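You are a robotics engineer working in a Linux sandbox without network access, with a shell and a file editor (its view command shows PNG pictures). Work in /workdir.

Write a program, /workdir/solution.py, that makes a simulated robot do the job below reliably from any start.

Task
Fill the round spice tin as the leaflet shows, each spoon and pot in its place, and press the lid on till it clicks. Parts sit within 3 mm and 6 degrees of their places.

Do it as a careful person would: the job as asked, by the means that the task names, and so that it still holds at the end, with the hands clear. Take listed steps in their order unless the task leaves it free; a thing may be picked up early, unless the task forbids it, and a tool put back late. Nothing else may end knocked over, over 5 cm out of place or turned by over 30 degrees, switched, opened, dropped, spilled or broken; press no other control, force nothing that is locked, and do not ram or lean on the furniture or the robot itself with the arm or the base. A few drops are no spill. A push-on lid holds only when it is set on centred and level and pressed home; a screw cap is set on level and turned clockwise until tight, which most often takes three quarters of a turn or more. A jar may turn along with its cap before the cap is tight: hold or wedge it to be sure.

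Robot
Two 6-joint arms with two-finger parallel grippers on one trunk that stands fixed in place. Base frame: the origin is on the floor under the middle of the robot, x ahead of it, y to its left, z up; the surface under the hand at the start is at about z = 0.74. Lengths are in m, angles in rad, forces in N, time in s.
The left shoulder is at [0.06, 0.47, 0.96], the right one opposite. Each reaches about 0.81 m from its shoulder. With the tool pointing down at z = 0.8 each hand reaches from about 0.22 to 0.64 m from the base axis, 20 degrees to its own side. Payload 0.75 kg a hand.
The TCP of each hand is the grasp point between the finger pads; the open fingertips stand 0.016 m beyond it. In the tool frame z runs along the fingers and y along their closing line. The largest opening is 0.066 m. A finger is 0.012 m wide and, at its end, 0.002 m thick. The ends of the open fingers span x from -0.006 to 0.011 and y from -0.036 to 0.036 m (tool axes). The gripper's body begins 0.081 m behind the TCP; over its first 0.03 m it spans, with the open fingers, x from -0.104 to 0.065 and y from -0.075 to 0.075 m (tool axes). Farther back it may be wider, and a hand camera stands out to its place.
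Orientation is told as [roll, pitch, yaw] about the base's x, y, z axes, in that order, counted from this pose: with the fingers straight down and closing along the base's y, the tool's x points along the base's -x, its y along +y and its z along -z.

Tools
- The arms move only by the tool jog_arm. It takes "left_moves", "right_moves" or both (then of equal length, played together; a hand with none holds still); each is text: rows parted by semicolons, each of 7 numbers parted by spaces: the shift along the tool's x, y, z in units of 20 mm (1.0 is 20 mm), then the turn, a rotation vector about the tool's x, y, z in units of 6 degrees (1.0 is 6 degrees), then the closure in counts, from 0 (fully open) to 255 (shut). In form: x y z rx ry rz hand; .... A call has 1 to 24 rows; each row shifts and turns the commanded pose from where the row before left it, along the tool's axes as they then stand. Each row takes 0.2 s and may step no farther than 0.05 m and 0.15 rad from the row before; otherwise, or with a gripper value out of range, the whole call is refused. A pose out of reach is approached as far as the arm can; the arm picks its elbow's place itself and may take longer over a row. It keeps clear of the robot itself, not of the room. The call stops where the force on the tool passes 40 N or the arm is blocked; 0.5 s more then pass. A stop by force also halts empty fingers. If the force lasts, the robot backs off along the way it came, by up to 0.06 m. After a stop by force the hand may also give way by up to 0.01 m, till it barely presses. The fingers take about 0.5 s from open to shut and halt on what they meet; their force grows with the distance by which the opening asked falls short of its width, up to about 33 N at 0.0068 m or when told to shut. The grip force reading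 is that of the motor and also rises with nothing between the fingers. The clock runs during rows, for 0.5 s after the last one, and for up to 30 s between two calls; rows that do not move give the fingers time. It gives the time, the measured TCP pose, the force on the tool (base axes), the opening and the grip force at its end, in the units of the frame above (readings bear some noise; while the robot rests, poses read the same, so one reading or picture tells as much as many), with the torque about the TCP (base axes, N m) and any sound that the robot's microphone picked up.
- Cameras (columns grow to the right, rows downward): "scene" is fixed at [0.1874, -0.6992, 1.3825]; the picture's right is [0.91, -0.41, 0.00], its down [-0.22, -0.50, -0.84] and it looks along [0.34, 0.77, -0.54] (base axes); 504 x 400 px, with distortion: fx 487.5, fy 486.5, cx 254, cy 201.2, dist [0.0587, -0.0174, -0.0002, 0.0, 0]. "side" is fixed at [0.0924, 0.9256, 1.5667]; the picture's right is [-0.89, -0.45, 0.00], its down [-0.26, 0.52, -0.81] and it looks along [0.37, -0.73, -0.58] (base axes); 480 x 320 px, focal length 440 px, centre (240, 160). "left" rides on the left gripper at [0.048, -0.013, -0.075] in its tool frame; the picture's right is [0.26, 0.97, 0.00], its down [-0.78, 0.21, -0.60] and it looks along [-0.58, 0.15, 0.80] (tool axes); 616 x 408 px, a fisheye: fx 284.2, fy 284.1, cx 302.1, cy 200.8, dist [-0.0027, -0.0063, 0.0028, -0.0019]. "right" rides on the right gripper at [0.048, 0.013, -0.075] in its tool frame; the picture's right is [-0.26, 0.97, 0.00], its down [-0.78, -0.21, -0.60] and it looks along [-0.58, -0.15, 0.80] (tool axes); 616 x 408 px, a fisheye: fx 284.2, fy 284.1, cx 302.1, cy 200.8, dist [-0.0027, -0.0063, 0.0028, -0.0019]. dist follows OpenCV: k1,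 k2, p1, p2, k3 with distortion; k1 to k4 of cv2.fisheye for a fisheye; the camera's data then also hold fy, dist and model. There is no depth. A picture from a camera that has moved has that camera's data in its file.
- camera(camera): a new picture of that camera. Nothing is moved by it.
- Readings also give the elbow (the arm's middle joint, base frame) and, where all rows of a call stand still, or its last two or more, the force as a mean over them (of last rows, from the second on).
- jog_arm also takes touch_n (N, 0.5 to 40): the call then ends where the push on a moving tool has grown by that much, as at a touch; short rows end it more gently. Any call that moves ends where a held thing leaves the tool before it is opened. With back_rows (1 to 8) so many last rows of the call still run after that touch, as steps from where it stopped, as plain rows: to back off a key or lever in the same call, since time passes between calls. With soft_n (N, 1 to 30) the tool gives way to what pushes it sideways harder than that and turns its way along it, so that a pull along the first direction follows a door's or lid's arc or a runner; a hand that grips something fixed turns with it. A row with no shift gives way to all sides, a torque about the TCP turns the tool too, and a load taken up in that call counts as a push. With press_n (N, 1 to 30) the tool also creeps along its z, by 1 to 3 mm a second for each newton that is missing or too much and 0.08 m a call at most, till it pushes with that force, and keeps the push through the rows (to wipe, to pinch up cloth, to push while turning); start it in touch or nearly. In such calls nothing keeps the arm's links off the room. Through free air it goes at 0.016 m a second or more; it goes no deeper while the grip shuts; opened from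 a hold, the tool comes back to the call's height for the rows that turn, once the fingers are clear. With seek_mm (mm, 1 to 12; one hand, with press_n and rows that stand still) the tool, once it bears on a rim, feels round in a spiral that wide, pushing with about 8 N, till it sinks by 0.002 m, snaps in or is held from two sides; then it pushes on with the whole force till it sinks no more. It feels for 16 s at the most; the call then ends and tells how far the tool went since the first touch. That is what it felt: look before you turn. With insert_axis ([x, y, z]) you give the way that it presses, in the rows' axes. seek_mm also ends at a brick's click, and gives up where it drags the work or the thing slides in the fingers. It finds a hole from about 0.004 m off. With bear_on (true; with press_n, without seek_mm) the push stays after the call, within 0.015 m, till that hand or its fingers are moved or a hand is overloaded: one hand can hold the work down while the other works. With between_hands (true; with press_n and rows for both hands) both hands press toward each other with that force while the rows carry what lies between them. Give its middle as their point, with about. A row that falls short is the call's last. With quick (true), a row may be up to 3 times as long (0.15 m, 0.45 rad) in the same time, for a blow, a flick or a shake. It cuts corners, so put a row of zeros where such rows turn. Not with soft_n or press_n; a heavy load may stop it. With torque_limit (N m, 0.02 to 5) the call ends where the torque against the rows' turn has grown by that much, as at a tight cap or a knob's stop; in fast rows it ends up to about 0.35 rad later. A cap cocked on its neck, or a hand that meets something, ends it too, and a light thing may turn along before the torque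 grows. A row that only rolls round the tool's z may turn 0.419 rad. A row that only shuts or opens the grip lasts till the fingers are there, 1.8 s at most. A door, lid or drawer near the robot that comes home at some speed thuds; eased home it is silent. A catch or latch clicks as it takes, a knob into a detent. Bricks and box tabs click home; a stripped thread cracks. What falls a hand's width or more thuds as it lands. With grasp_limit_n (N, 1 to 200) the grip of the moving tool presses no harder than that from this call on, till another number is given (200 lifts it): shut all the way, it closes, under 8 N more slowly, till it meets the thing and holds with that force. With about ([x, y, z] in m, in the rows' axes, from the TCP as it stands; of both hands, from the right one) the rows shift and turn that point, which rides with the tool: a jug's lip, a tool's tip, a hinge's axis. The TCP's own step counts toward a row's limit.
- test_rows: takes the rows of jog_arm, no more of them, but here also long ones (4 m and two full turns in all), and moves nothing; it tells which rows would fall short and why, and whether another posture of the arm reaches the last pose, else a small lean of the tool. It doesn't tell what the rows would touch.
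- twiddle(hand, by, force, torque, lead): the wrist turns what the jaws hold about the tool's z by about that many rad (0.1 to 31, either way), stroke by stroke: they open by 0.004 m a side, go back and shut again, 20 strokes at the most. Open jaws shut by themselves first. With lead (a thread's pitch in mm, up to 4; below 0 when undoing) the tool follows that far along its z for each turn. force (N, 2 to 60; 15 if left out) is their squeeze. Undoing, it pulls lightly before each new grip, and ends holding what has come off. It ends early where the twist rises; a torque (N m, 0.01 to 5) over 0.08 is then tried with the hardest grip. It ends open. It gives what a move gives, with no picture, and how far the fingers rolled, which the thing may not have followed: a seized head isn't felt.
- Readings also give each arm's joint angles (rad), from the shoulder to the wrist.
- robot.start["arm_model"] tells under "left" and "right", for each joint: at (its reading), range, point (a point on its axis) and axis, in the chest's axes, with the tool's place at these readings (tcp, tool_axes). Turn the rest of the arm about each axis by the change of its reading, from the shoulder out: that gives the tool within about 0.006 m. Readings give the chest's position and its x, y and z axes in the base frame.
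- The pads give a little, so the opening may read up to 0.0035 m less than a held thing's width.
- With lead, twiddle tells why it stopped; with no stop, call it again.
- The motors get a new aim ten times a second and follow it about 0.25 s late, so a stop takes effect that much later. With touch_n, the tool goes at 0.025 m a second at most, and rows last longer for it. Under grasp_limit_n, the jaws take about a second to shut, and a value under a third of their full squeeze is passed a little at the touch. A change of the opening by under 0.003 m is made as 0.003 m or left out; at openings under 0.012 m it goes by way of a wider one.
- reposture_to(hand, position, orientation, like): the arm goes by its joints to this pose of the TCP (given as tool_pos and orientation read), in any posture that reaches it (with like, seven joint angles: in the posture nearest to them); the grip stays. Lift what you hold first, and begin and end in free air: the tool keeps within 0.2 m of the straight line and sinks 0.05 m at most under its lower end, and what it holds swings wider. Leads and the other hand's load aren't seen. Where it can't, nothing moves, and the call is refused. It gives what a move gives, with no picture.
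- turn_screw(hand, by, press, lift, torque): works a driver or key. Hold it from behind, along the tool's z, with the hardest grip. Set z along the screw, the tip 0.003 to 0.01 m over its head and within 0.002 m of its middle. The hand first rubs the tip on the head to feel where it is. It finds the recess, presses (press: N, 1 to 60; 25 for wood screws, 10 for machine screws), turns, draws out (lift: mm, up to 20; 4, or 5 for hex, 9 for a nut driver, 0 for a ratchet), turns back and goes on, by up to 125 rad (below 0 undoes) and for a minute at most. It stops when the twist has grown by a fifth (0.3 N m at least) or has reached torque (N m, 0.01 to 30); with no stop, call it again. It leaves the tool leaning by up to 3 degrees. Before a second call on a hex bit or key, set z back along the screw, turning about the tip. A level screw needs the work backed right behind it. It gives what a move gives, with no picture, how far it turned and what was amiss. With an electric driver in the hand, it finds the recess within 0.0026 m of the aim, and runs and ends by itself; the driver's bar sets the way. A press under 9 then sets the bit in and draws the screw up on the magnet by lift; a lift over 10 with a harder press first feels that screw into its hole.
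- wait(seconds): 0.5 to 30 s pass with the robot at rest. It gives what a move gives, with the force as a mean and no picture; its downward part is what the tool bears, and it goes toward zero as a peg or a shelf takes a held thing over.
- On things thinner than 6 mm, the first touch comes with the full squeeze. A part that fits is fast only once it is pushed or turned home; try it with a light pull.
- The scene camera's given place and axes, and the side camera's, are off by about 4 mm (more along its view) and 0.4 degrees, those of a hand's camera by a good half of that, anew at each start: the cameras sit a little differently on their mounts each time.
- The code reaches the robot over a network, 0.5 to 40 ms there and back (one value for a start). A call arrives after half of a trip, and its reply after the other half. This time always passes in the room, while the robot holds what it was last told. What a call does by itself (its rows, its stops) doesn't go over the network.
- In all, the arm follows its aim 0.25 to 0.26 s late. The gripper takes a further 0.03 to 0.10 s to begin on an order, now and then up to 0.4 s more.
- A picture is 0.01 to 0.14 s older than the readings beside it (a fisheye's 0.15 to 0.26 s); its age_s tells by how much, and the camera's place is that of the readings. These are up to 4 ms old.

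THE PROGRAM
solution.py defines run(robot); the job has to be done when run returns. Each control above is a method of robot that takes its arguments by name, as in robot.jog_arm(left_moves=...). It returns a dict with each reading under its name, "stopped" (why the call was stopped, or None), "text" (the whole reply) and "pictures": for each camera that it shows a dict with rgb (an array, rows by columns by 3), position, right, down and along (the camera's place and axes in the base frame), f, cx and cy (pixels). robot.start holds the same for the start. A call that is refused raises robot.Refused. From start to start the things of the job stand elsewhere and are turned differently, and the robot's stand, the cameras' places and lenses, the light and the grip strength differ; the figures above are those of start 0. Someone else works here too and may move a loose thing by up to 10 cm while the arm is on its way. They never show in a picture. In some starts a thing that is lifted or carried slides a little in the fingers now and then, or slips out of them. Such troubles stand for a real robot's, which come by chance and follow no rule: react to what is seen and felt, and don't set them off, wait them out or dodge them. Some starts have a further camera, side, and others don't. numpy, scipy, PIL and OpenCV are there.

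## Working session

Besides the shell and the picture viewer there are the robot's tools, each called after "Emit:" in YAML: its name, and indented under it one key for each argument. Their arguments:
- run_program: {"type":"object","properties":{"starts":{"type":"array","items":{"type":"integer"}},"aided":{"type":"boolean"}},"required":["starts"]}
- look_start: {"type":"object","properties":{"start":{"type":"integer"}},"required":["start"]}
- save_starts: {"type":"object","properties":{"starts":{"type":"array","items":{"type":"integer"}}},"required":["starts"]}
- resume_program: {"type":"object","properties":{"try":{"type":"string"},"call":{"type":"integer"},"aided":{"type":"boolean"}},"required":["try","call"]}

Start 0 reads:
time: 0.0
left_tool_pos: [0.3172, 0.1584, 1.0814]
left_orientation: [0.01, 0.009, 0.0]
left_force: [-0.2, -0.8, -0.6]
left_ft_torque: [-0.04, 0.0, 0.0]
left_opening: 0.0659
left_gripper_force: 0.0
left_joint angles: [0.88, 0.166, 0.0, 1.288, 0.0, 1.7, 0.88]
left_elbow: [0.1291, 0.3859, 1.2461]
right_tool_pos: [0.3199, -0.1523, 1.0639]
right_orientation: [-0.011, 0.007, 0.002]
right_force: [-0.2, 0.4, 0.8]
right_ft_torque: [0.03, -0.02, 0.03]
right_opening: 0.0659
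right_gripper_force: 0.0
right_joint angles: [0.885, 0.185, 0.0, 1.319, -0.002, 1.649, 0.883]
right_elbow: [0.132, -0.382, 1.2439]
chest position: [-0.0, -0.0001, 0.9601]
chest axes: [[1.0, 0.0, 0.0], [0.0, 1.0, 0.0], [0.0, 0.0, 1.0]]
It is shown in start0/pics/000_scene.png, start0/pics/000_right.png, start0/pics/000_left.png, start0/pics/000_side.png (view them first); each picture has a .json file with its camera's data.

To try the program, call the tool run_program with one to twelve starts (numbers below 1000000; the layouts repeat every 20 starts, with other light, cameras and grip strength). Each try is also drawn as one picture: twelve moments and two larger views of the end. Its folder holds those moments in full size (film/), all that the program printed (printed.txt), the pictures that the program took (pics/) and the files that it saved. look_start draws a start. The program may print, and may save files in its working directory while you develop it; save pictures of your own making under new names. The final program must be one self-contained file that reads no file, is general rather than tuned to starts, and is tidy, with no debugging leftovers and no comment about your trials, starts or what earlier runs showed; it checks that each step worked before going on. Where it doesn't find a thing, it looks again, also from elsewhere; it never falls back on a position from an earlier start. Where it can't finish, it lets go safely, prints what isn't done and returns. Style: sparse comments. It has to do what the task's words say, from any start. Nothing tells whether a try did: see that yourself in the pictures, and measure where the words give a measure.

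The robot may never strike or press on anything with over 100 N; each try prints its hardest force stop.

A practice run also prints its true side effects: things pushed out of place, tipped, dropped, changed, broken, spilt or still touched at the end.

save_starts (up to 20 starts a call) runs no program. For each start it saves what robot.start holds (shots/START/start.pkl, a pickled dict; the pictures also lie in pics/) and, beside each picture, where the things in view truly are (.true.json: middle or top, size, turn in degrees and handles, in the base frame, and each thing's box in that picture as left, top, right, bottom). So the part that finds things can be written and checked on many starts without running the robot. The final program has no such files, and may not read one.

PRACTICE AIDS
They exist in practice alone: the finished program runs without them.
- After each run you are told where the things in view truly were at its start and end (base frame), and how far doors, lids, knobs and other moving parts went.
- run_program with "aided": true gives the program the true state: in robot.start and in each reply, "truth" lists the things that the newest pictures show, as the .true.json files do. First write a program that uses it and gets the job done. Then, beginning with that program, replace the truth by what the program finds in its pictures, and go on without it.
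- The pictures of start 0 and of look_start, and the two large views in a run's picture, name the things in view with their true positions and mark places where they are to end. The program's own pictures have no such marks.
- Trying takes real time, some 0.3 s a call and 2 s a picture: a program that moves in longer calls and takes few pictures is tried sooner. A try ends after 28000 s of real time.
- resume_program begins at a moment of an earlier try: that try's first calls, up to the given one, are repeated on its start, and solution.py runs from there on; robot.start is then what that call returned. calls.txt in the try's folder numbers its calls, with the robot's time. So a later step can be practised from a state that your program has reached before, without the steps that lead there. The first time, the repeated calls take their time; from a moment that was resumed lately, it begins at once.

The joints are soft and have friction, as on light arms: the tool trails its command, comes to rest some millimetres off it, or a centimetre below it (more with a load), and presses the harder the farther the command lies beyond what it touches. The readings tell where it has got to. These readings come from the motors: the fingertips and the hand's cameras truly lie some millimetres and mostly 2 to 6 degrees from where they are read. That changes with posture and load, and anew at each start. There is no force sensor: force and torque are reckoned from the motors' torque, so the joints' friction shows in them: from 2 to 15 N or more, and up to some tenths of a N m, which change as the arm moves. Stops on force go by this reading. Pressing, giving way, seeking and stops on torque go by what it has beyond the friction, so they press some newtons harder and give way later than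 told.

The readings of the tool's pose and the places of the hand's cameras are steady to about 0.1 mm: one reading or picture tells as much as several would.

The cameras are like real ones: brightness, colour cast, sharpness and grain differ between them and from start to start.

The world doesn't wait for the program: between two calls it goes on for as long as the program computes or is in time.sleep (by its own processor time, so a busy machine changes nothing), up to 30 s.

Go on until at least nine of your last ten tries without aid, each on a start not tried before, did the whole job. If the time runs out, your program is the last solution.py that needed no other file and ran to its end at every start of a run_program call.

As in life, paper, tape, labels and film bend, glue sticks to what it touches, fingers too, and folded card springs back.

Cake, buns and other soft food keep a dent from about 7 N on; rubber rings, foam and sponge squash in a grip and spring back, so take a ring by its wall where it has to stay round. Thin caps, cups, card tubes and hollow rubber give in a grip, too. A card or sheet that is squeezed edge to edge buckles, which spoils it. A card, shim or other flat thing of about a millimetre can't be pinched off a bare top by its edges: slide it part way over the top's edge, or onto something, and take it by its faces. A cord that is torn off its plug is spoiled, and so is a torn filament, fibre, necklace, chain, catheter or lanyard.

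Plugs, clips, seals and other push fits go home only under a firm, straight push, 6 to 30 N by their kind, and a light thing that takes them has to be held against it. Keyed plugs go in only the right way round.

```bash
cd /workdir; ls -laR . | head -50; for f in start0/pics/*.json; do echo $f; cat $f; echo; done; nproc; free -g; python3 -c "import cv2, scipy, numpy; print(cv2.__version__, scipy.__version__, numpy.__version__)"; pip list 2>/dev/null
```

```text
.:
total 16
drwxr-xr-x  4 agent agent 4096 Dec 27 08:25 .
drwxr-xr-x 22 root  root  4096 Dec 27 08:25 ..
drwxr-xr-x  2 agent agent 4096 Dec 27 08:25 pics
drwxr-xr-x  3 agent agent 4096 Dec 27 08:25 start0

./pics:
total 8
drwxr-xr-x 2 agent agent 4096 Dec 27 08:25 .
drwxr-xr-x 4 agent agent 4096 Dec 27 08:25 ..

./start0:
total 12
drwxr-xr-x 3 agent agent 4096 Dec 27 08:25 .
drwxr-xr-x 4 agent agent 4096 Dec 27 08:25 ..
drwxr-xr-x 2 agent agent 4096 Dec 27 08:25 pics

./start0/pics:
total 1296
drwxr-xr-x 2 agent agent   4096 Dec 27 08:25 .
drwxr-xr-x 3 agent agent   4096 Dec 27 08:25 ..
-rw-r--r-- 1 agent agent    276 Jan  1  1970 000_left.json
-rw-r--r-- 1 agent agent 332290 Jan  1  1970 000_left.png
-rw-r--r-- 1 agent agent    276 Jan  1  1970 000_right.json
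-rw-r--r-- 1 agent agent 393472 Jan  1  1970 000_right.png
-rw-r--r-- 1 agent agent    275 Jan  1  1970 000_scene.json
-rw-r--r-- 1 agent agent 293940 Jan  1  1970 000_scene.png
-rw-r--r-- 1 agent agent    197 Jan  1  1970 000_side.json
-rw-r--r-- 1 agent agent 271263 Jan  1  1970 000_side.png
start0/pics/000_left.json
{"position": [0.2697, 0.1457, 1.1567], "right": [-0.2553, 0.9668, 0.0105], "down": [0.7809, 0.1997, 0.5919], "along": [0.5702, 0.1593, -0.8059], "f": 284.2, "cx": 302.1, "cy": 200.8, "fy": 284.1, "dist": [-0.0027, -0.0063, 0.0028, -0.0019], "model": "fisheye", "age_s": 0.172}
start0/pics/000_right.json
{"position": [0.2726, -0.1399, 1.14], "right": [0.2543, 0.967, -0.0126], "down": [0.7804, -0.1975, 0.5933], "along": [0.5713, -0.1607, -0.8048], "f": 284.2, "cx": 302.1, "cy": 200.8, "fy": 284.1, "dist": [-0.0027, -0.0063, 0.0028, -0.0019], "model": "fisheye", "age_s": 0.191}
start0/pics/000_scene.json
{"position": [0.1874, -0.6992, 1.3825], "right": [0.9141, -0.4054, 0.0], "down": [-0.2198, -0.4956, -0.8402], "along": [0.3406, 0.7681, -0.5422], "f": 487.5, "cx": 254.0, "cy": 201.2, "fy": 486.5, "dist": [0.0587, -0.0174, -0.0002, 0.0, 0], "model": "radial", "age_s": 0.092}
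start0/pics/000_side.json
{"position": [0.0924, 0.9256, 1.5667], "right": [-0.8914, -0.4531, 0.0], "down": [-0.263, 0.5175, -0.8143], "along": [0.369, -0.7259, -0.5805], "f": 439.6, "cx": 240.0, "cy": 160.0, "age_s": 0.077}
2
               total        used        free      shared  buff/cache   available
Mem:               3           0           3           0           0           3
Swap:              0           0           0
4.12.0 1.16.1 2.3.5
```

View /workdir/start0/pics/000_scene.png

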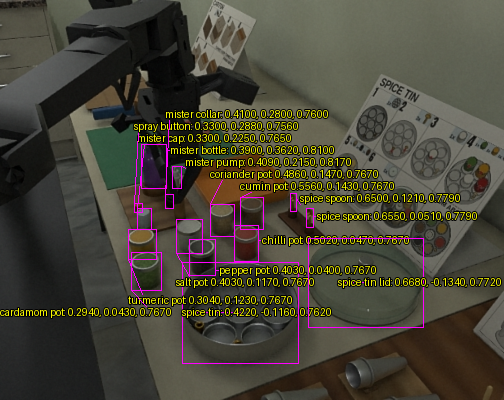

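View /workdir/start0/pics/000_right.png

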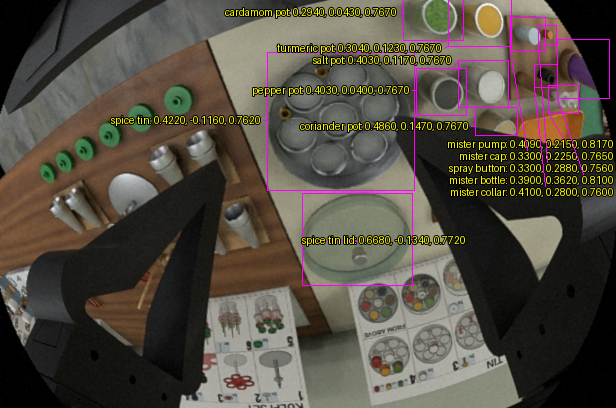

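View /workdir/start0/pics/000_left.png

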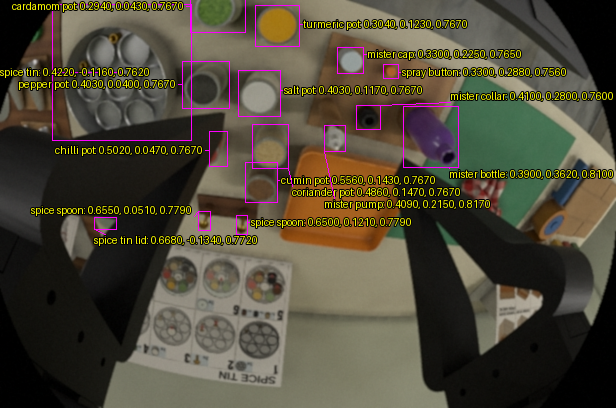

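View /workdir/start0/pics/000_side.png

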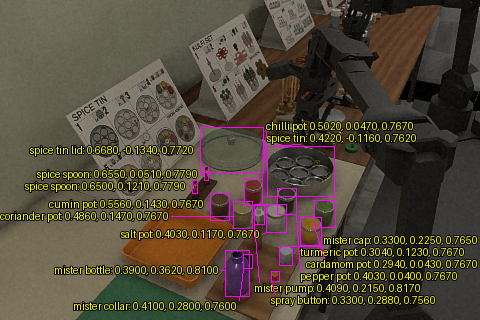

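Emit:
save_starts:
  starts: [0,1,2,3,4,5,6,7,8,9,10,11,12,13,14,15,16,17,18,19]

```text
shots/0: start.pkl, pics/000_scene.true.json, pics/000_right.true.json, pics/000_left.true.json, pics/000_side.true.json
shots/1: start.pkl, pics/000_scene.true.json, pics/000_right.true.json, pics/000_left.true.json, pics/000_side.true.json
shots/2: start.pkl, pics/000_scene.true.json, pics/000_right.true.json, pics/000_left.true.json, pics/000_side.true.json
shots/3: start.pkl, pics/000_scene.true.json, pics/000_right.true.json, pics/000_left.true.json, pics/000_side.true.json
shots/4: start.pkl, pics/000_scene.true.json, pics/000_right.true.json, pics/000_left.true.json, pics/000_side.true.json
shots/5: start.pkl, pics/000_scene.true.json, pics/000_right.true.json, pics/000_left.true.json, pics/000_side.true.json
shots/6: start.pkl, pics/000_scene.true.json, pics/000_right.true.json, pics/000_left.true.json, pics/000_side.true.json
shots/7: start.pkl, pics/000_scene.true.json, pics/000_right.true.json, pics/000_left.true.json, pics/000_side.true.json
shots/8: start.pkl, pics/000_scene.true.json, pics/000_right.true.json, pics/000_left.true.json, pics/000_side.true.json
shots/9: start.pkl, pics/000_scene.true.json, pics/000_right.true.json, pics/000_left.true.json, pics/000_side.true.json
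shots/10: start.pkl, pics/000_scene.true.json, pics/000_right.true.json, pics/000_left.true.json, pics/000_side.true.json
shots/11: start.pkl, pics/000_scene.true.json, pics/000_right.true.json, pics/000_left.true.json, pics/000_side.true.json
shots/12: start.pkl, pics/000_scene.true.json, pics/000_right.true.json, pics/000_left.true.json, pics/000_side.true.json
shots/13: start.pkl, pics/000_scene.true.json, pics/000_right.true.json, pics/000_left.true.json, pics/000_side.true.json
shots/14: start.pkl, pics/000_scene.true.json, pics/000_right.true.json, pics/000_left.true.json, pics/000_side.true.json
shots/15: start.pkl, pics/000_scene.true.json, pics/000_right.true.json, pics/000_left.true.json, pics/000_side.true.json
shots/16: start.pkl, pics/000_scene.true.json, pics/000_right.true.json, pics/000_left.true.json, pics/000_side.true.json
shots/17: start.pkl, pics/000_scene.true.json, pics/000_right.true.json, pics/000_left.true.json, pics/000_side.true.json
shots/18: start.pkl, pics/000_scene.true.json, pics/000_right.true.json, pics/000_left.true.json, pics/000_side.true.json
shots/19: start.pkl, pics/000_scene.true.json, pics/000_right.true.json, pics/000_left.true.json, pics/000_side.true.json
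```

```bash
cd /workdir; ls -R shots | head -40; ls pics | head -30
```

```text
shots:
0
1
10
11
12
13
14
15
16
17
18
19
2
3
4
5
6
7
8
9

shots/0:
pics
start.pkl

shots/0/pics:
000_left.json
000_left.png
000_left.true.json
000_right.json
000_right.png
000_right.true.json
000_scene.json
000_scene.png
000_scene.true.json
000_side.json
000_side.png
000_side.true.json
```

```bash
cd /workdir; cat shots/0/pics/000_scene.true.json; echo; python3 -c "
import pickle
s=pickle.load(open('shots/0/start.pkl','rb'))
for k,v in s.items():
    if k=='pictures':
        for c,p in v.items(): print(c,{a:(b if a!='rgb' else b.shape) for a,b in p.items()})
    else: print(k,':',v)
"; ls shots/*/pics/*side.png
```

```text
{"time_s": 0.0, "things": [{"name": "spice tin", "centre": [0.422, -0.116, 0.762], "size": [0.2, 0.2, 0.044], "yaw": -85.0, "tilt": 0, "foot_top_z": [0.74, 0.784], "box": [182, 262, 298, 363]}, {"name": "salt pot", "centre": [0.403, 0.117, 0.767], "size": [0.05, 0.05, 0.054], "yaw": 82.0, "tilt": 0, "foot_top_z": [0.74, 0.794], "box": [176, 219, 202, 253]}, {"name": "chilli pot", "centre": [0.502, 0.047, 0.767], "size": [0.05, 0.05, 0.054], "yaw": 90.0, "tilt": 0, "foot_top_z": [0.74, 0.794], "box": [234, 225, 258, 261]}, {"name": "turmeric pot", "centre": [0.304, 0.123, 0.767], "size": [0.05, 0.05, 0.054], "yaw": 108.0, "tilt": 0, "foot_top_z": [0.74, 0.794], "box": [128, 229, 156, 259]}, {"name": "cardamom pot", "centre": [0.294, 0.043, 0.767], "size": [0.05, 0.05, 0.054], "yaw": 87.0, "tilt": 0, "foot_top_z": [0.74, 0.794], "box": [131, 252, 161, 290]}, {"name": "cumin pot", "centre": [0.556, 0.143, 0.767], "size": [0.05, 0.05, 0.054], "yaw": 91.0, "tilt": 0, "foot_top_z": [0.74, 0.794], "box": [240, 197, 263, 229]}, {"name": "pepper pot", "centre": [0.403, 0.04, 0.767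], "size": [0.05, 0.05, 0.054], "yaw": 110.0, "tilt": 0, "foot_top_z": [0.74, 0.794], "box": [189, 239, 215, 275]}, {"name": "coriander pot", "centre": [0.486, 0.147, 0.767], "size": [0.05, 0.05, 0.054], "yaw": 85.0, "tilt": 0, "foot_top_z": [0.74, 0.794], "box": [210, 204, 234, 236]}, {"name": "spice spoon", "centre": [0.65, 0.121, 0.779], "size": [0.02, 0.008, 0.062], "yaw": -86.0, "tilt": 0, "foot_top_z": [0.748, 0.81], "box": [290, 193, 296, 211]}, {"name": "spice spoon", "centre": [0.655, 0.051, 0.779], "size": [0.02, 0.008, 0.062], "yaw": -86.0, "tilt": 0, "foot_top_z": [0.748, 0.81], "box": [306, 208, 313, 227]}, {"name": "spice tin lid", "centre": [0.668, -0.134, 0.772], "size": [0.207, 0.207, 0.064], "yaw": 91.0, "tilt": 0, "foot_top_z": [0.74, 0.804], "box": [308, 238, 423, 327]}, {"name": "mister pump", "centre": [0.409, 0.215, 0.817], "size": [0.024, 0.024, 0.138], "yaw": -90.0, "tilt": 2, "foot_top_z": [0.748, 0.886], "box": [172, 166, 181, 188]}, {"name": "mister cap", "centre": [0.33, 0.225, 0.765], "size": [0.029, 0.029, 0.035], "yaw": 90.0, "tilt": 0, "foot_top_z": [0.748, 0.783], "box": [137, 208, 151, 229]}, {"name": "spray button", "centre": [0.33, 0.288, 0.756], "size": [0.016, 0.016, 0.017], "yaw": -90.0, "tilt": 0, "foot_top_z": [0.748, 0.765], "box": [134, 203, 142, 212]}, {"name": "mister bottle", "centre": [0.39, 0.362, 0.81], "size": [0.052, 0.052, 0.125], "yaw": -90.0, "tilt": 0, "foot_top_z": [0.748, 0.873], "box": [141, 144, 166, 188]}, {"name": "mister collar", "centre": [0.41, 0.28, 0.76], "size": [0.032, 0.032, 0.025], "yaw": 90.0, "tilt": 0, "foot_top_z": [0.748, 0.773], "box": [165, 194, 173, 208]}]}
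stopped : None
text : time: 0.0
left_tool_pos: [0.3172, 0.1584, 1.0814]
left_orientation: [0.01, 0.009, 0.0]
left_force: [-0.2, -0.8, -0.6]
left_ft_torque: [-0.04, 0.0, 0.0]
left_opening: 0.0659
left_gripper_force: 0.0
left_joint angles: [0.88, 0.166, 0.0, 1.288, 0.0, 1.7, 0.88]
left_elbow: [0.1291, 0.3859, 1.2461]
right_tool_pos: [0.3199, -0.1523, 1.0639]
right_orientation: [-0.011, 0.007, 0.002]
right_force: [-0.2, 0.4, 0.8]
right_ft_torque: [0.03, -0.02, 0.03]
right_opening: 0.0659
right_gripper_force: 0.0
right_joint angles: [0.885, 0.185, 0.0, 1.319, -0.002, 1.649, 0.883]
right_elbow: [0.132, -0.382, 1.2439]
chest position: [-0.0, -0.0001, 0.9601]
chest axes: [[1.0, 0.0, 0.0], [0.0, 1.0, 0.0], [0.0, 0.0, 1.0]]
time : 0.0
left_tool_pos : [0.3172, 0.1584, 1.0814]
left_orientation : [0.01, 0.009, 0.0]
left_force : [-0.2, -0.8, -0.6]
left_ft_torque : [-0.04, 0.0, 0.0]
left_opening : 0.0659
left_gripper_force : 0.0
left_joint angles : [0.88, 0.166, 0.0, 1.288, 0.0, 1.7, 0.88]
left_elbow : [0.1291, 0.3859, 1.2461]
right_tool_pos : [0.3199, -0.1523, 1.0639]
right_orientation : [-0.011, 0.007, 0.002]
right_force : [-0.2, 0.4, 0.8]
right_ft_torque : [0.03, -0.02, 0.03]
right_opening : 0.0659
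right_gripper_force : 0.0
right_joint angles : [0.885, 0.185, 0.0, 1.319, -0.002, 1.649, 0.883]
right_elbow : [0.132, -0.382, 1.2439]
chest position : [-0.0, -0.0001, 0.9601]
chest axes : [[1.0, 0.0, 0.0], [0.0, 1.0, 0.0], [0.0, 0.0, 1.0]]
scene {'position': array([ 0.1874, -0.6992,  1.3825]), 'right': array([ 0.9141, -0.4054,  0.    ]), 'down': array([-0.2198, -0.4956, -0.8402]), 'along': array([ 0.3406,  0.7681, -0.5422]), 'f': 487.5, 'cx': 254.0, 'cy': 201.2, 'fy': 486.5, 'dist': array([ 0.0587, -0.0174, -0.0002,  0.    ,  0.    ]), 'model': 'radial', 'age_s': 0.092, 'rgb': (400, 504, 3)}
right {'position': array([ 0.2726, -0.1399,  1.14  ]), 'right': array([ 0.2543,  0.967 , -0.0126]), 'down': array([ 0.7804, -0.1975,  0.5933]), 'along': array([ 0.5713, -0.1607, -0.8048]), 'f': 284.2, 'cx': 302.1, 'cy': 200.8, 'fy': 284.1, 'dist': array([-0.0027, -0.0063,  0.0028, -0.0019]), 'model': 'fisheye', 'age_s': 0.191, 'rgb': (408, 616, 3)}
left {'position': array([0.2697, 0.1457, 1.1567]), 'right': array([-0.2553,  0.9668,  0.0105]), 'down': array([0.7809, 0.1997, 0.5919]), 'along': array([ 0.5702,  0.1593, -0.8059]), 'f': 284.2, 'cx': 302.1, 'cy': 200.8, 'fy': 284.1, 'dist': array([-0.0027, -0.0063,  0.0028, -0.0019]), 'model': 'fisheye', 'age_s': 0.172, 'rgb': (408, 616, 3)}
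side {'position': array([0.0924, 0.9256, 1.5667]), 'right': array([-0.8914, -0.4531,  0.    ]), 'down': array([-0.263 ,  0.5175, -0.8143]), 'along': array([ 0.369 , -0.7259, -0.5805]), 'f': 439.6, 'cx': 240.0, 'cy': 160.0, 'age_s': 0.077, 'rgb': (320, 480, 3)}
arm_model : {'left': {'at': [0.88052, 0.16633, 0.0, 1.2877, 0.00052, 1.70047, 0.87895], 'range': [[-3.05433, 3.05433], [-1.81514, 1.22173], [0.0, 0.0], [0.03491, 3.10669], [-3.05433, 3.05433], [-1.8326, 2.19911], [-3.05433, 3.05433]], 'point': [[0.06, 0.47, -0.048], [0.06, 0.47, 0.0], [0.06, 0.47, 0.0], [0.129, 0.3864, 0.286], [0.2555, 0.2333, 0.3093], [0.3188, 0.1567, 0.3209], [0.3179, 0.1577, 0.2162]], 'axis': [[0.0, 0.0, -1.0], [0.771, 0.6368, 0.0], [0.0, 0.0, 0.0], [0.771, 0.6368, 0.0], [-0.6325, 0.7658, -0.1164], [0.7711, 0.6367, -0.0006], [0.0087, -0.0096, 0.9999]], 'slides': [False, False, False, False, False, False, False], 'tcp': [0.3171, 0.1586, 0.1212], 'tool_axes': [[-1.0, 0.0008, 0.0079], [0.0008, 1.0, 0.0096], [-0.0079, 0.0096, -0.9999]]}, 'right': {'at': [0.88575, 0.18518, 0.0, 1.31999, -0.00105, 1.64916, 0.88331], 'range': [[-3.05433, 3.05433], [-1.81514, 1.22173], [0.0, 0.0], [0.03491, 3.10669], [-3.05433, 3.05433], [-1.8326, 2.19911], [-3.05433, 3.05433]], 'point': [[0.06, -0.47, -0.0481], [0.06, -0.47, 0.0], [0.06, -0.47, 0.0], [0.132, -0.3819, 0.2839], [0.2582, -0.2274, 0.297], [0.3214, -0.1501, 0.3036], [0.3206, -0.1512, 0.1989]], 'axis': [[0.0, 0.0, 1.0], [-0.7744, 0.6327, 0.0], [0.0, 0.0, 0.0], [-0.7744, 0.6327, 0.0], [0.6314, 0.7727, 0.0656], [-0.7743, 0.6328, -0.001], [-0.0073, -0.0104, -0.9999]], 'slides': [False, False, False, False, False, False, False], 'tcp': [0.32, -0.1522, 0.1039], 'tool_axes': [[-1.0, -0.0015, 0.0065], [-0.0016, 0.9999, -0.0104], [-0.0065, -0.0104, -0.9999]]}}
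shots/0/pics/000_side.png
shots/1/pics/000_side.png
shots/10/pics/000_side.png
shots/11/pics/000_side.png
shots/12/pics/000_side.png
shots/13/pics/000_side.png
shots/14/pics/000_side.png
shots/15/pics/000_side.png
shots/16/pics/000_side.png
shots/17/pics/000_side.png
shots/18/pics/000_side.png
shots/19/pics/000_side.png
shots/2/pics/000_side.png
shots/3/pics/000_side.png
shots/4/pics/000_side.png
shots/5/pics/000_side.png
shots/6/pics/000_side.png
shots/7/pics/000_side.png
shots/8/pics/000_side.png
shots/9/pics/000_side.png
```

```bash
cd /workdir; mkdir -p v; python3 -c "
import cv2
im=cv2.imread('shots/0/pics/000_scene.png')
cv2.imwrite('v/a.png',cv2.resize(im,None,fx=3,fy=3,interpolation=cv2.INTER_CUBIC))
im=cv2.imread('shots/0/pics/000_right.png')
cv2.imwrite('v/b.png',cv2.resize(im,None,fx=2.5,fy=2.5,interpolation=cv2.INTER_CUBIC))
im=cv2.imread('shots/0/pics/000_left.png')
cv2.imwrite('v/c.png',cv2.resize(im,None,fx=2.5,fy=2.5,interpolation=cv2.INTER_CUBIC))
"
```

```text
(no output)
```

View /workdir/v/a.png

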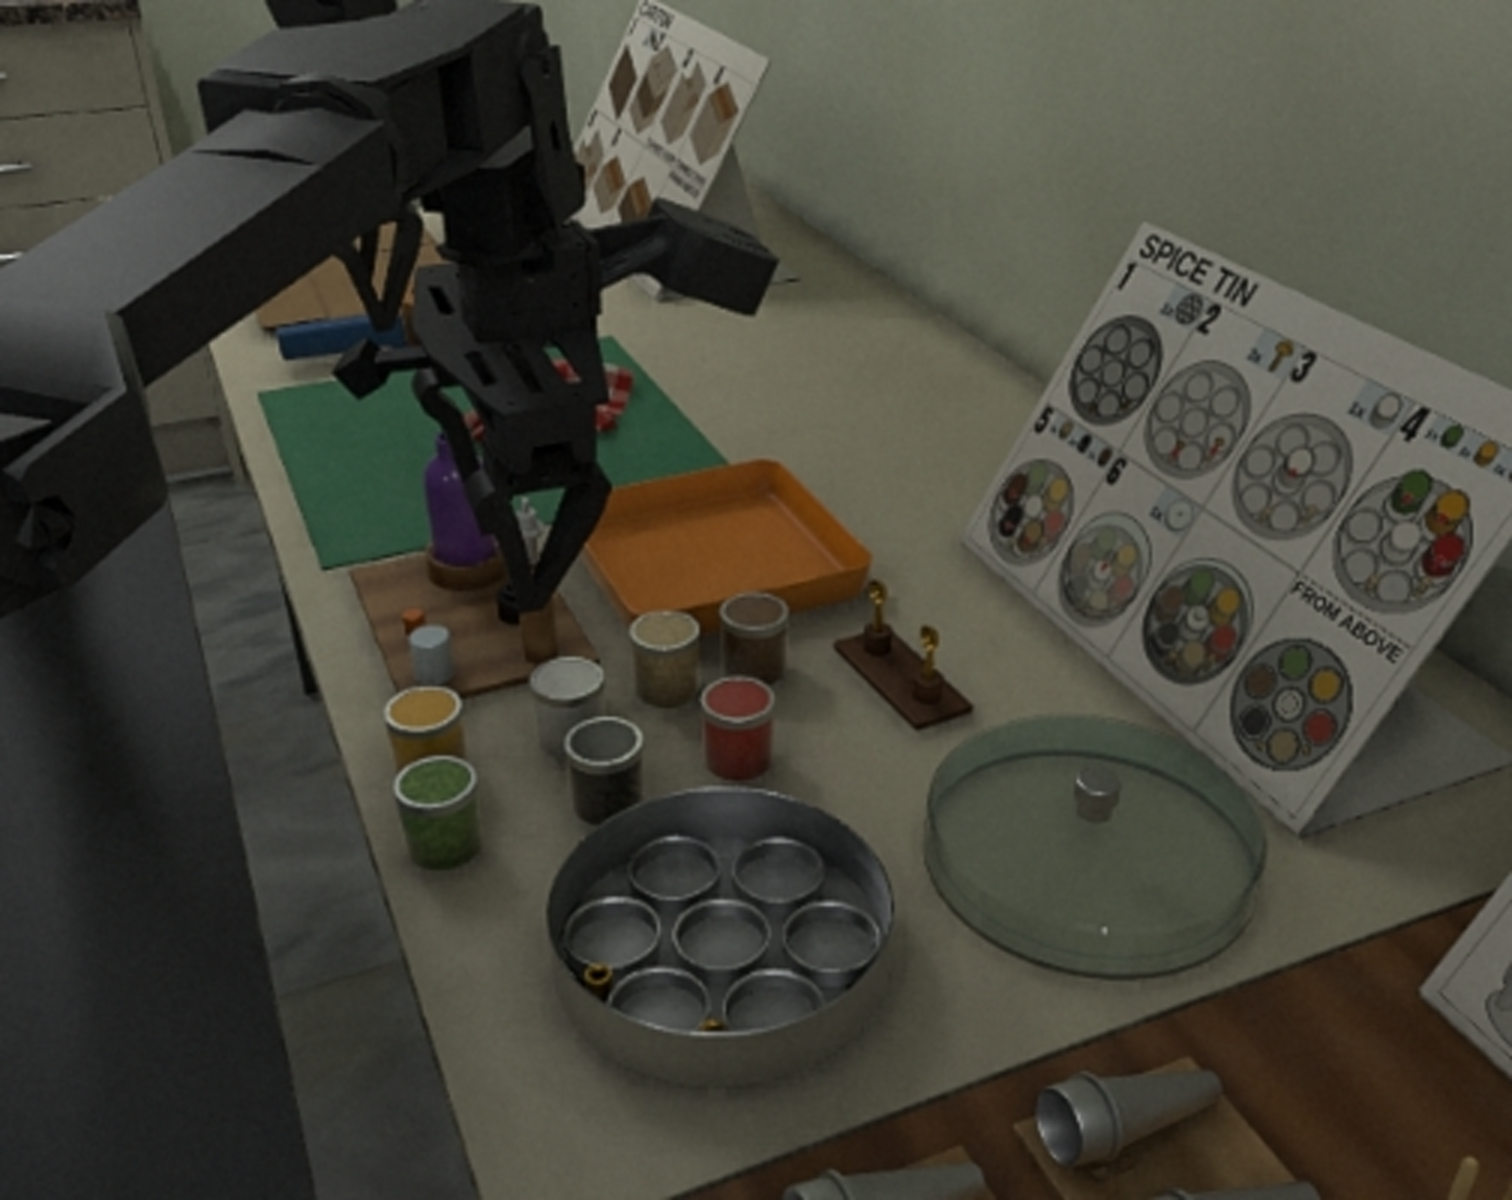

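View /workdir/v/b.png

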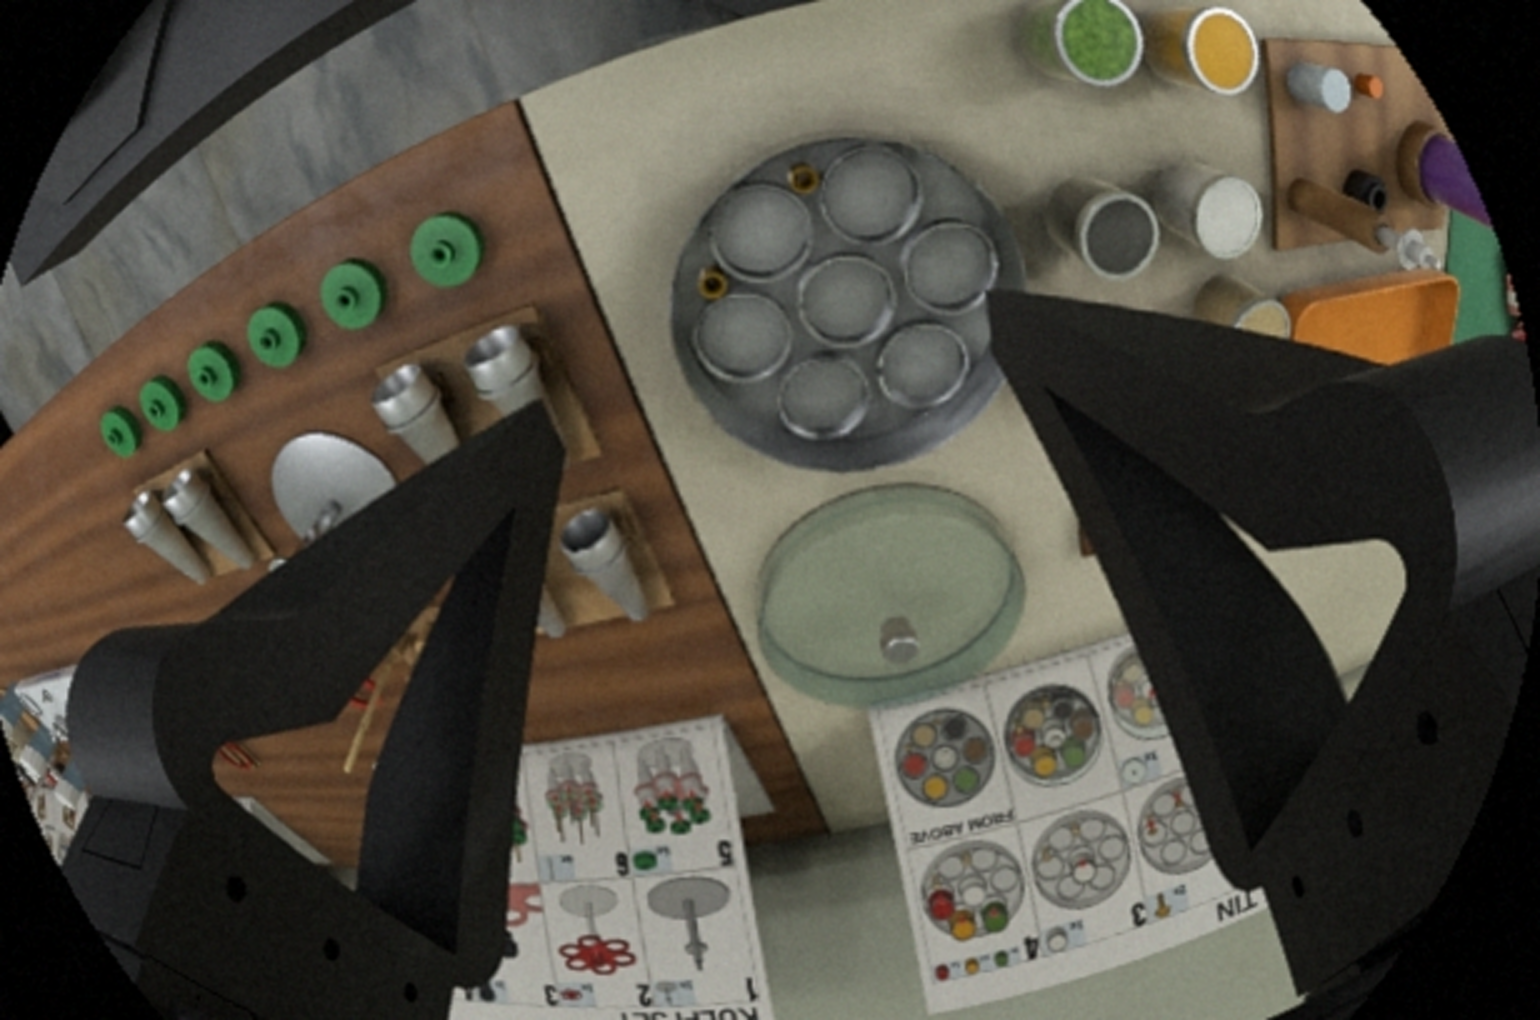

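```bash
cd /workdir; python3 -c "
import cv2, numpy as np, json
for cam in ['scene','right','left','side']:
  for part in range(2):
    ims=[]
    for s in range(part*10,part*10+10):
        im=cv2.imread(f'shots/{s}/pics/000_{cam}.png')
        im=cv2.resize(im,(504,400)) if cam=='scene' else cv2.resize(im,(510,338))
        cv2.putText(im,str(s),(5,25),0,0.8,(0,255,255),2)
        ims.append(im)
    while len(ims)%4: ims.append(np.zeros_like(ims[0]))
    cv2.imwrite(f'v/m_{cam}{part}.png',np.vstack([np.hstack(ims[i:i+4]) for i in range(0,len(ims),4)]))
for s in range(20):
    th={}
    for cam in ['scene','right','left','side']:
        for t in json.load(open(f'shots/{s}/pics/000_{cam}.true.json'))['things']:
            th[(t['name'],tuple(t['centre']))]=t
    print(s)
    for k,t in th.items():
        print('   ',t['name'],t['centre'],t['size'],t['yaw'],t['tilt'],t['foot_top_z'])
" > v/truth.txt; grep -E "^[0-9]|spice|salt" v/truth.txt
```

```text
0
    spice tin [0.422, -0.116, 0.762] [0.2, 0.2, 0.044] -85.0 0 [0.74, 0.784]
    salt pot [0.403, 0.117, 0.767] [0.05, 0.05, 0.054] 82.0 0 [0.74, 0.794]
    spice spoon [0.65, 0.121, 0.779] [0.02, 0.008, 0.062] -86.0 0 [0.748, 0.81]
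    spice spoon [0.655, 0.051, 0.779] [0.02, 0.008, 0.062] -86.0 0 [0.748, 0.81]
    spice tin lid [0.668, -0.134, 0.772] [0.207, 0.207, 0.064] 91.0 0 [0.74, 0.804]
1
    spice tin [0.382, -0.122, 0.762] [0.2, 0.2, 0.044] -84.0 0 [0.74, 0.784]
    salt pot [0.406, 0.135, 0.767] [0.05, 0.05, 0.054] 104.0 0 [0.74, 0.794]
    spice spoon [0.683, 0.135, 0.779] [0.02, 0.008, 0.062] -87.0 0 [0.748, 0.81]
    spice spoon [0.686, 0.065, 0.779] [0.02, 0.008, 0.062] -87.0 0 [0.748, 0.81]
    spice tin lid [0.621, -0.108, 0.772] [0.207, 0.207, 0.064] 87.0 0 [0.74, 0.804]
2
    spice tin [0.398, -0.123, 0.762] [0.2, 0.2, 0.044] -90.0 0 [0.74, 0.784]
    salt pot [0.413, 0.125, 0.767] [0.05, 0.05, 0.054] 88.0 0 [0.74, 0.794]
    spice spoon [0.644, 0.15, 0.779] [0.02, 0.008, 0.062] -81.0 0 [0.748, 0.81]
    spice spoon [0.655, 0.081, 0.779] [0.02, 0.008, 0.062] -81.0 0 [0.748, 0.81]
    spice tin lid [0.63, -0.128, 0.772] [0.207, 0.207, 0.064] 86.0 0 [0.74, 0.804]
3
    spice tin [0.411, -0.119, 0.762] [0.2, 0.2, 0.044] -78.0 0 [0.74, 0.784]
    salt pot [0.396, 0.145, 0.767] [0.05, 0.05, 0.054] 105.0 0 [0.74, 0.794]
    spice spoon [0.661, 0.125, 0.779] [0.02, 0.008, 0.062] -86.0 0 [0.748, 0.81]
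    spice spoon [0.666, 0.055, 0.779] [0.02, 0.008, 0.062] -86.0 0 [0.748, 0.81]
    spice tin lid [0.649, -0.115, 0.772] [0.207, 0.207, 0.064] 90.0 0 [0.74, 0.804]
4
    spice tin [0.41, -0.118, 0.762] [0.2, 0.2, 0.044] -99.0 0 [0.74, 0.784]
    salt pot [0.403, 0.124, 0.767] [0.05, 0.05, 0.054] 120.0 0 [0.74, 0.794]
    spice spoon [0.663, 0.129, 0.779] [0.02, 0.008, 0.062] -94.0 0 [0.748, 0.81]
    spice spoon [0.658, 0.059, 0.779] [0.02, 0.008, 0.062] -94.0 0 [0.748, 0.81]
    spice tin lid [0.655, -0.113, 0.772] [0.207, 0.207, 0.064] 89.0 0 [0.74, 0.804]
5
    spice tin [0.391, -0.125, 0.762] [0.2, 0.2, 0.044] -93.0 0 [0.74, 0.784]
    salt pot [0.403, 0.143, 0.767] [0.05, 0.05, 0.054] 106.0 0 [0.74, 0.794]
    spice spoon [0.685, 0.141, 0.779] [0.02, 0.008, 0.062] -95.0 0 [0.748, 0.81]
    spice spoon [0.68, 0.071, 0.779] [0.02, 0.008, 0.062] -95.0 0 [0.748, 0.81]
    spice tin lid [0.649, -0.136, 0.772] [0.207, 0.207, 0.064] 91.0 0 [0.74, 0.804]
6
    spice tin [0.404, -0.112, 0.762] [0.2, 0.2, 0.044] -98.0 0 [0.74, 0.784]
    salt pot [0.41, 0.126, 0.767] [0.05, 0.05, 0.054] 97.0 0 [0.74, 0.794]
    spice spoon [0.677, 0.136, 0.779] [0.02, 0.008, 0.062] -106.0 0 [0.748, 0.81]
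    spice spoon [0.658, 0.068, 0.779] [0.02, 0.008, 0.062] -106.0 0 [0.748, 0.81]
    spice tin lid [0.641, -0.12, 0.772] [0.207, 0.207, 0.064] 88.0 0 [0.74, 0.804]Traceback (most recent call last):
  File "<string>", line 20, in <module>
    print('   ',t['name'],t['centre'],t['size'],t['yaw'],t['tilt'],t['foot_top_z'])
                                      ~^^^^^^^^
KeyError: 'size'
```

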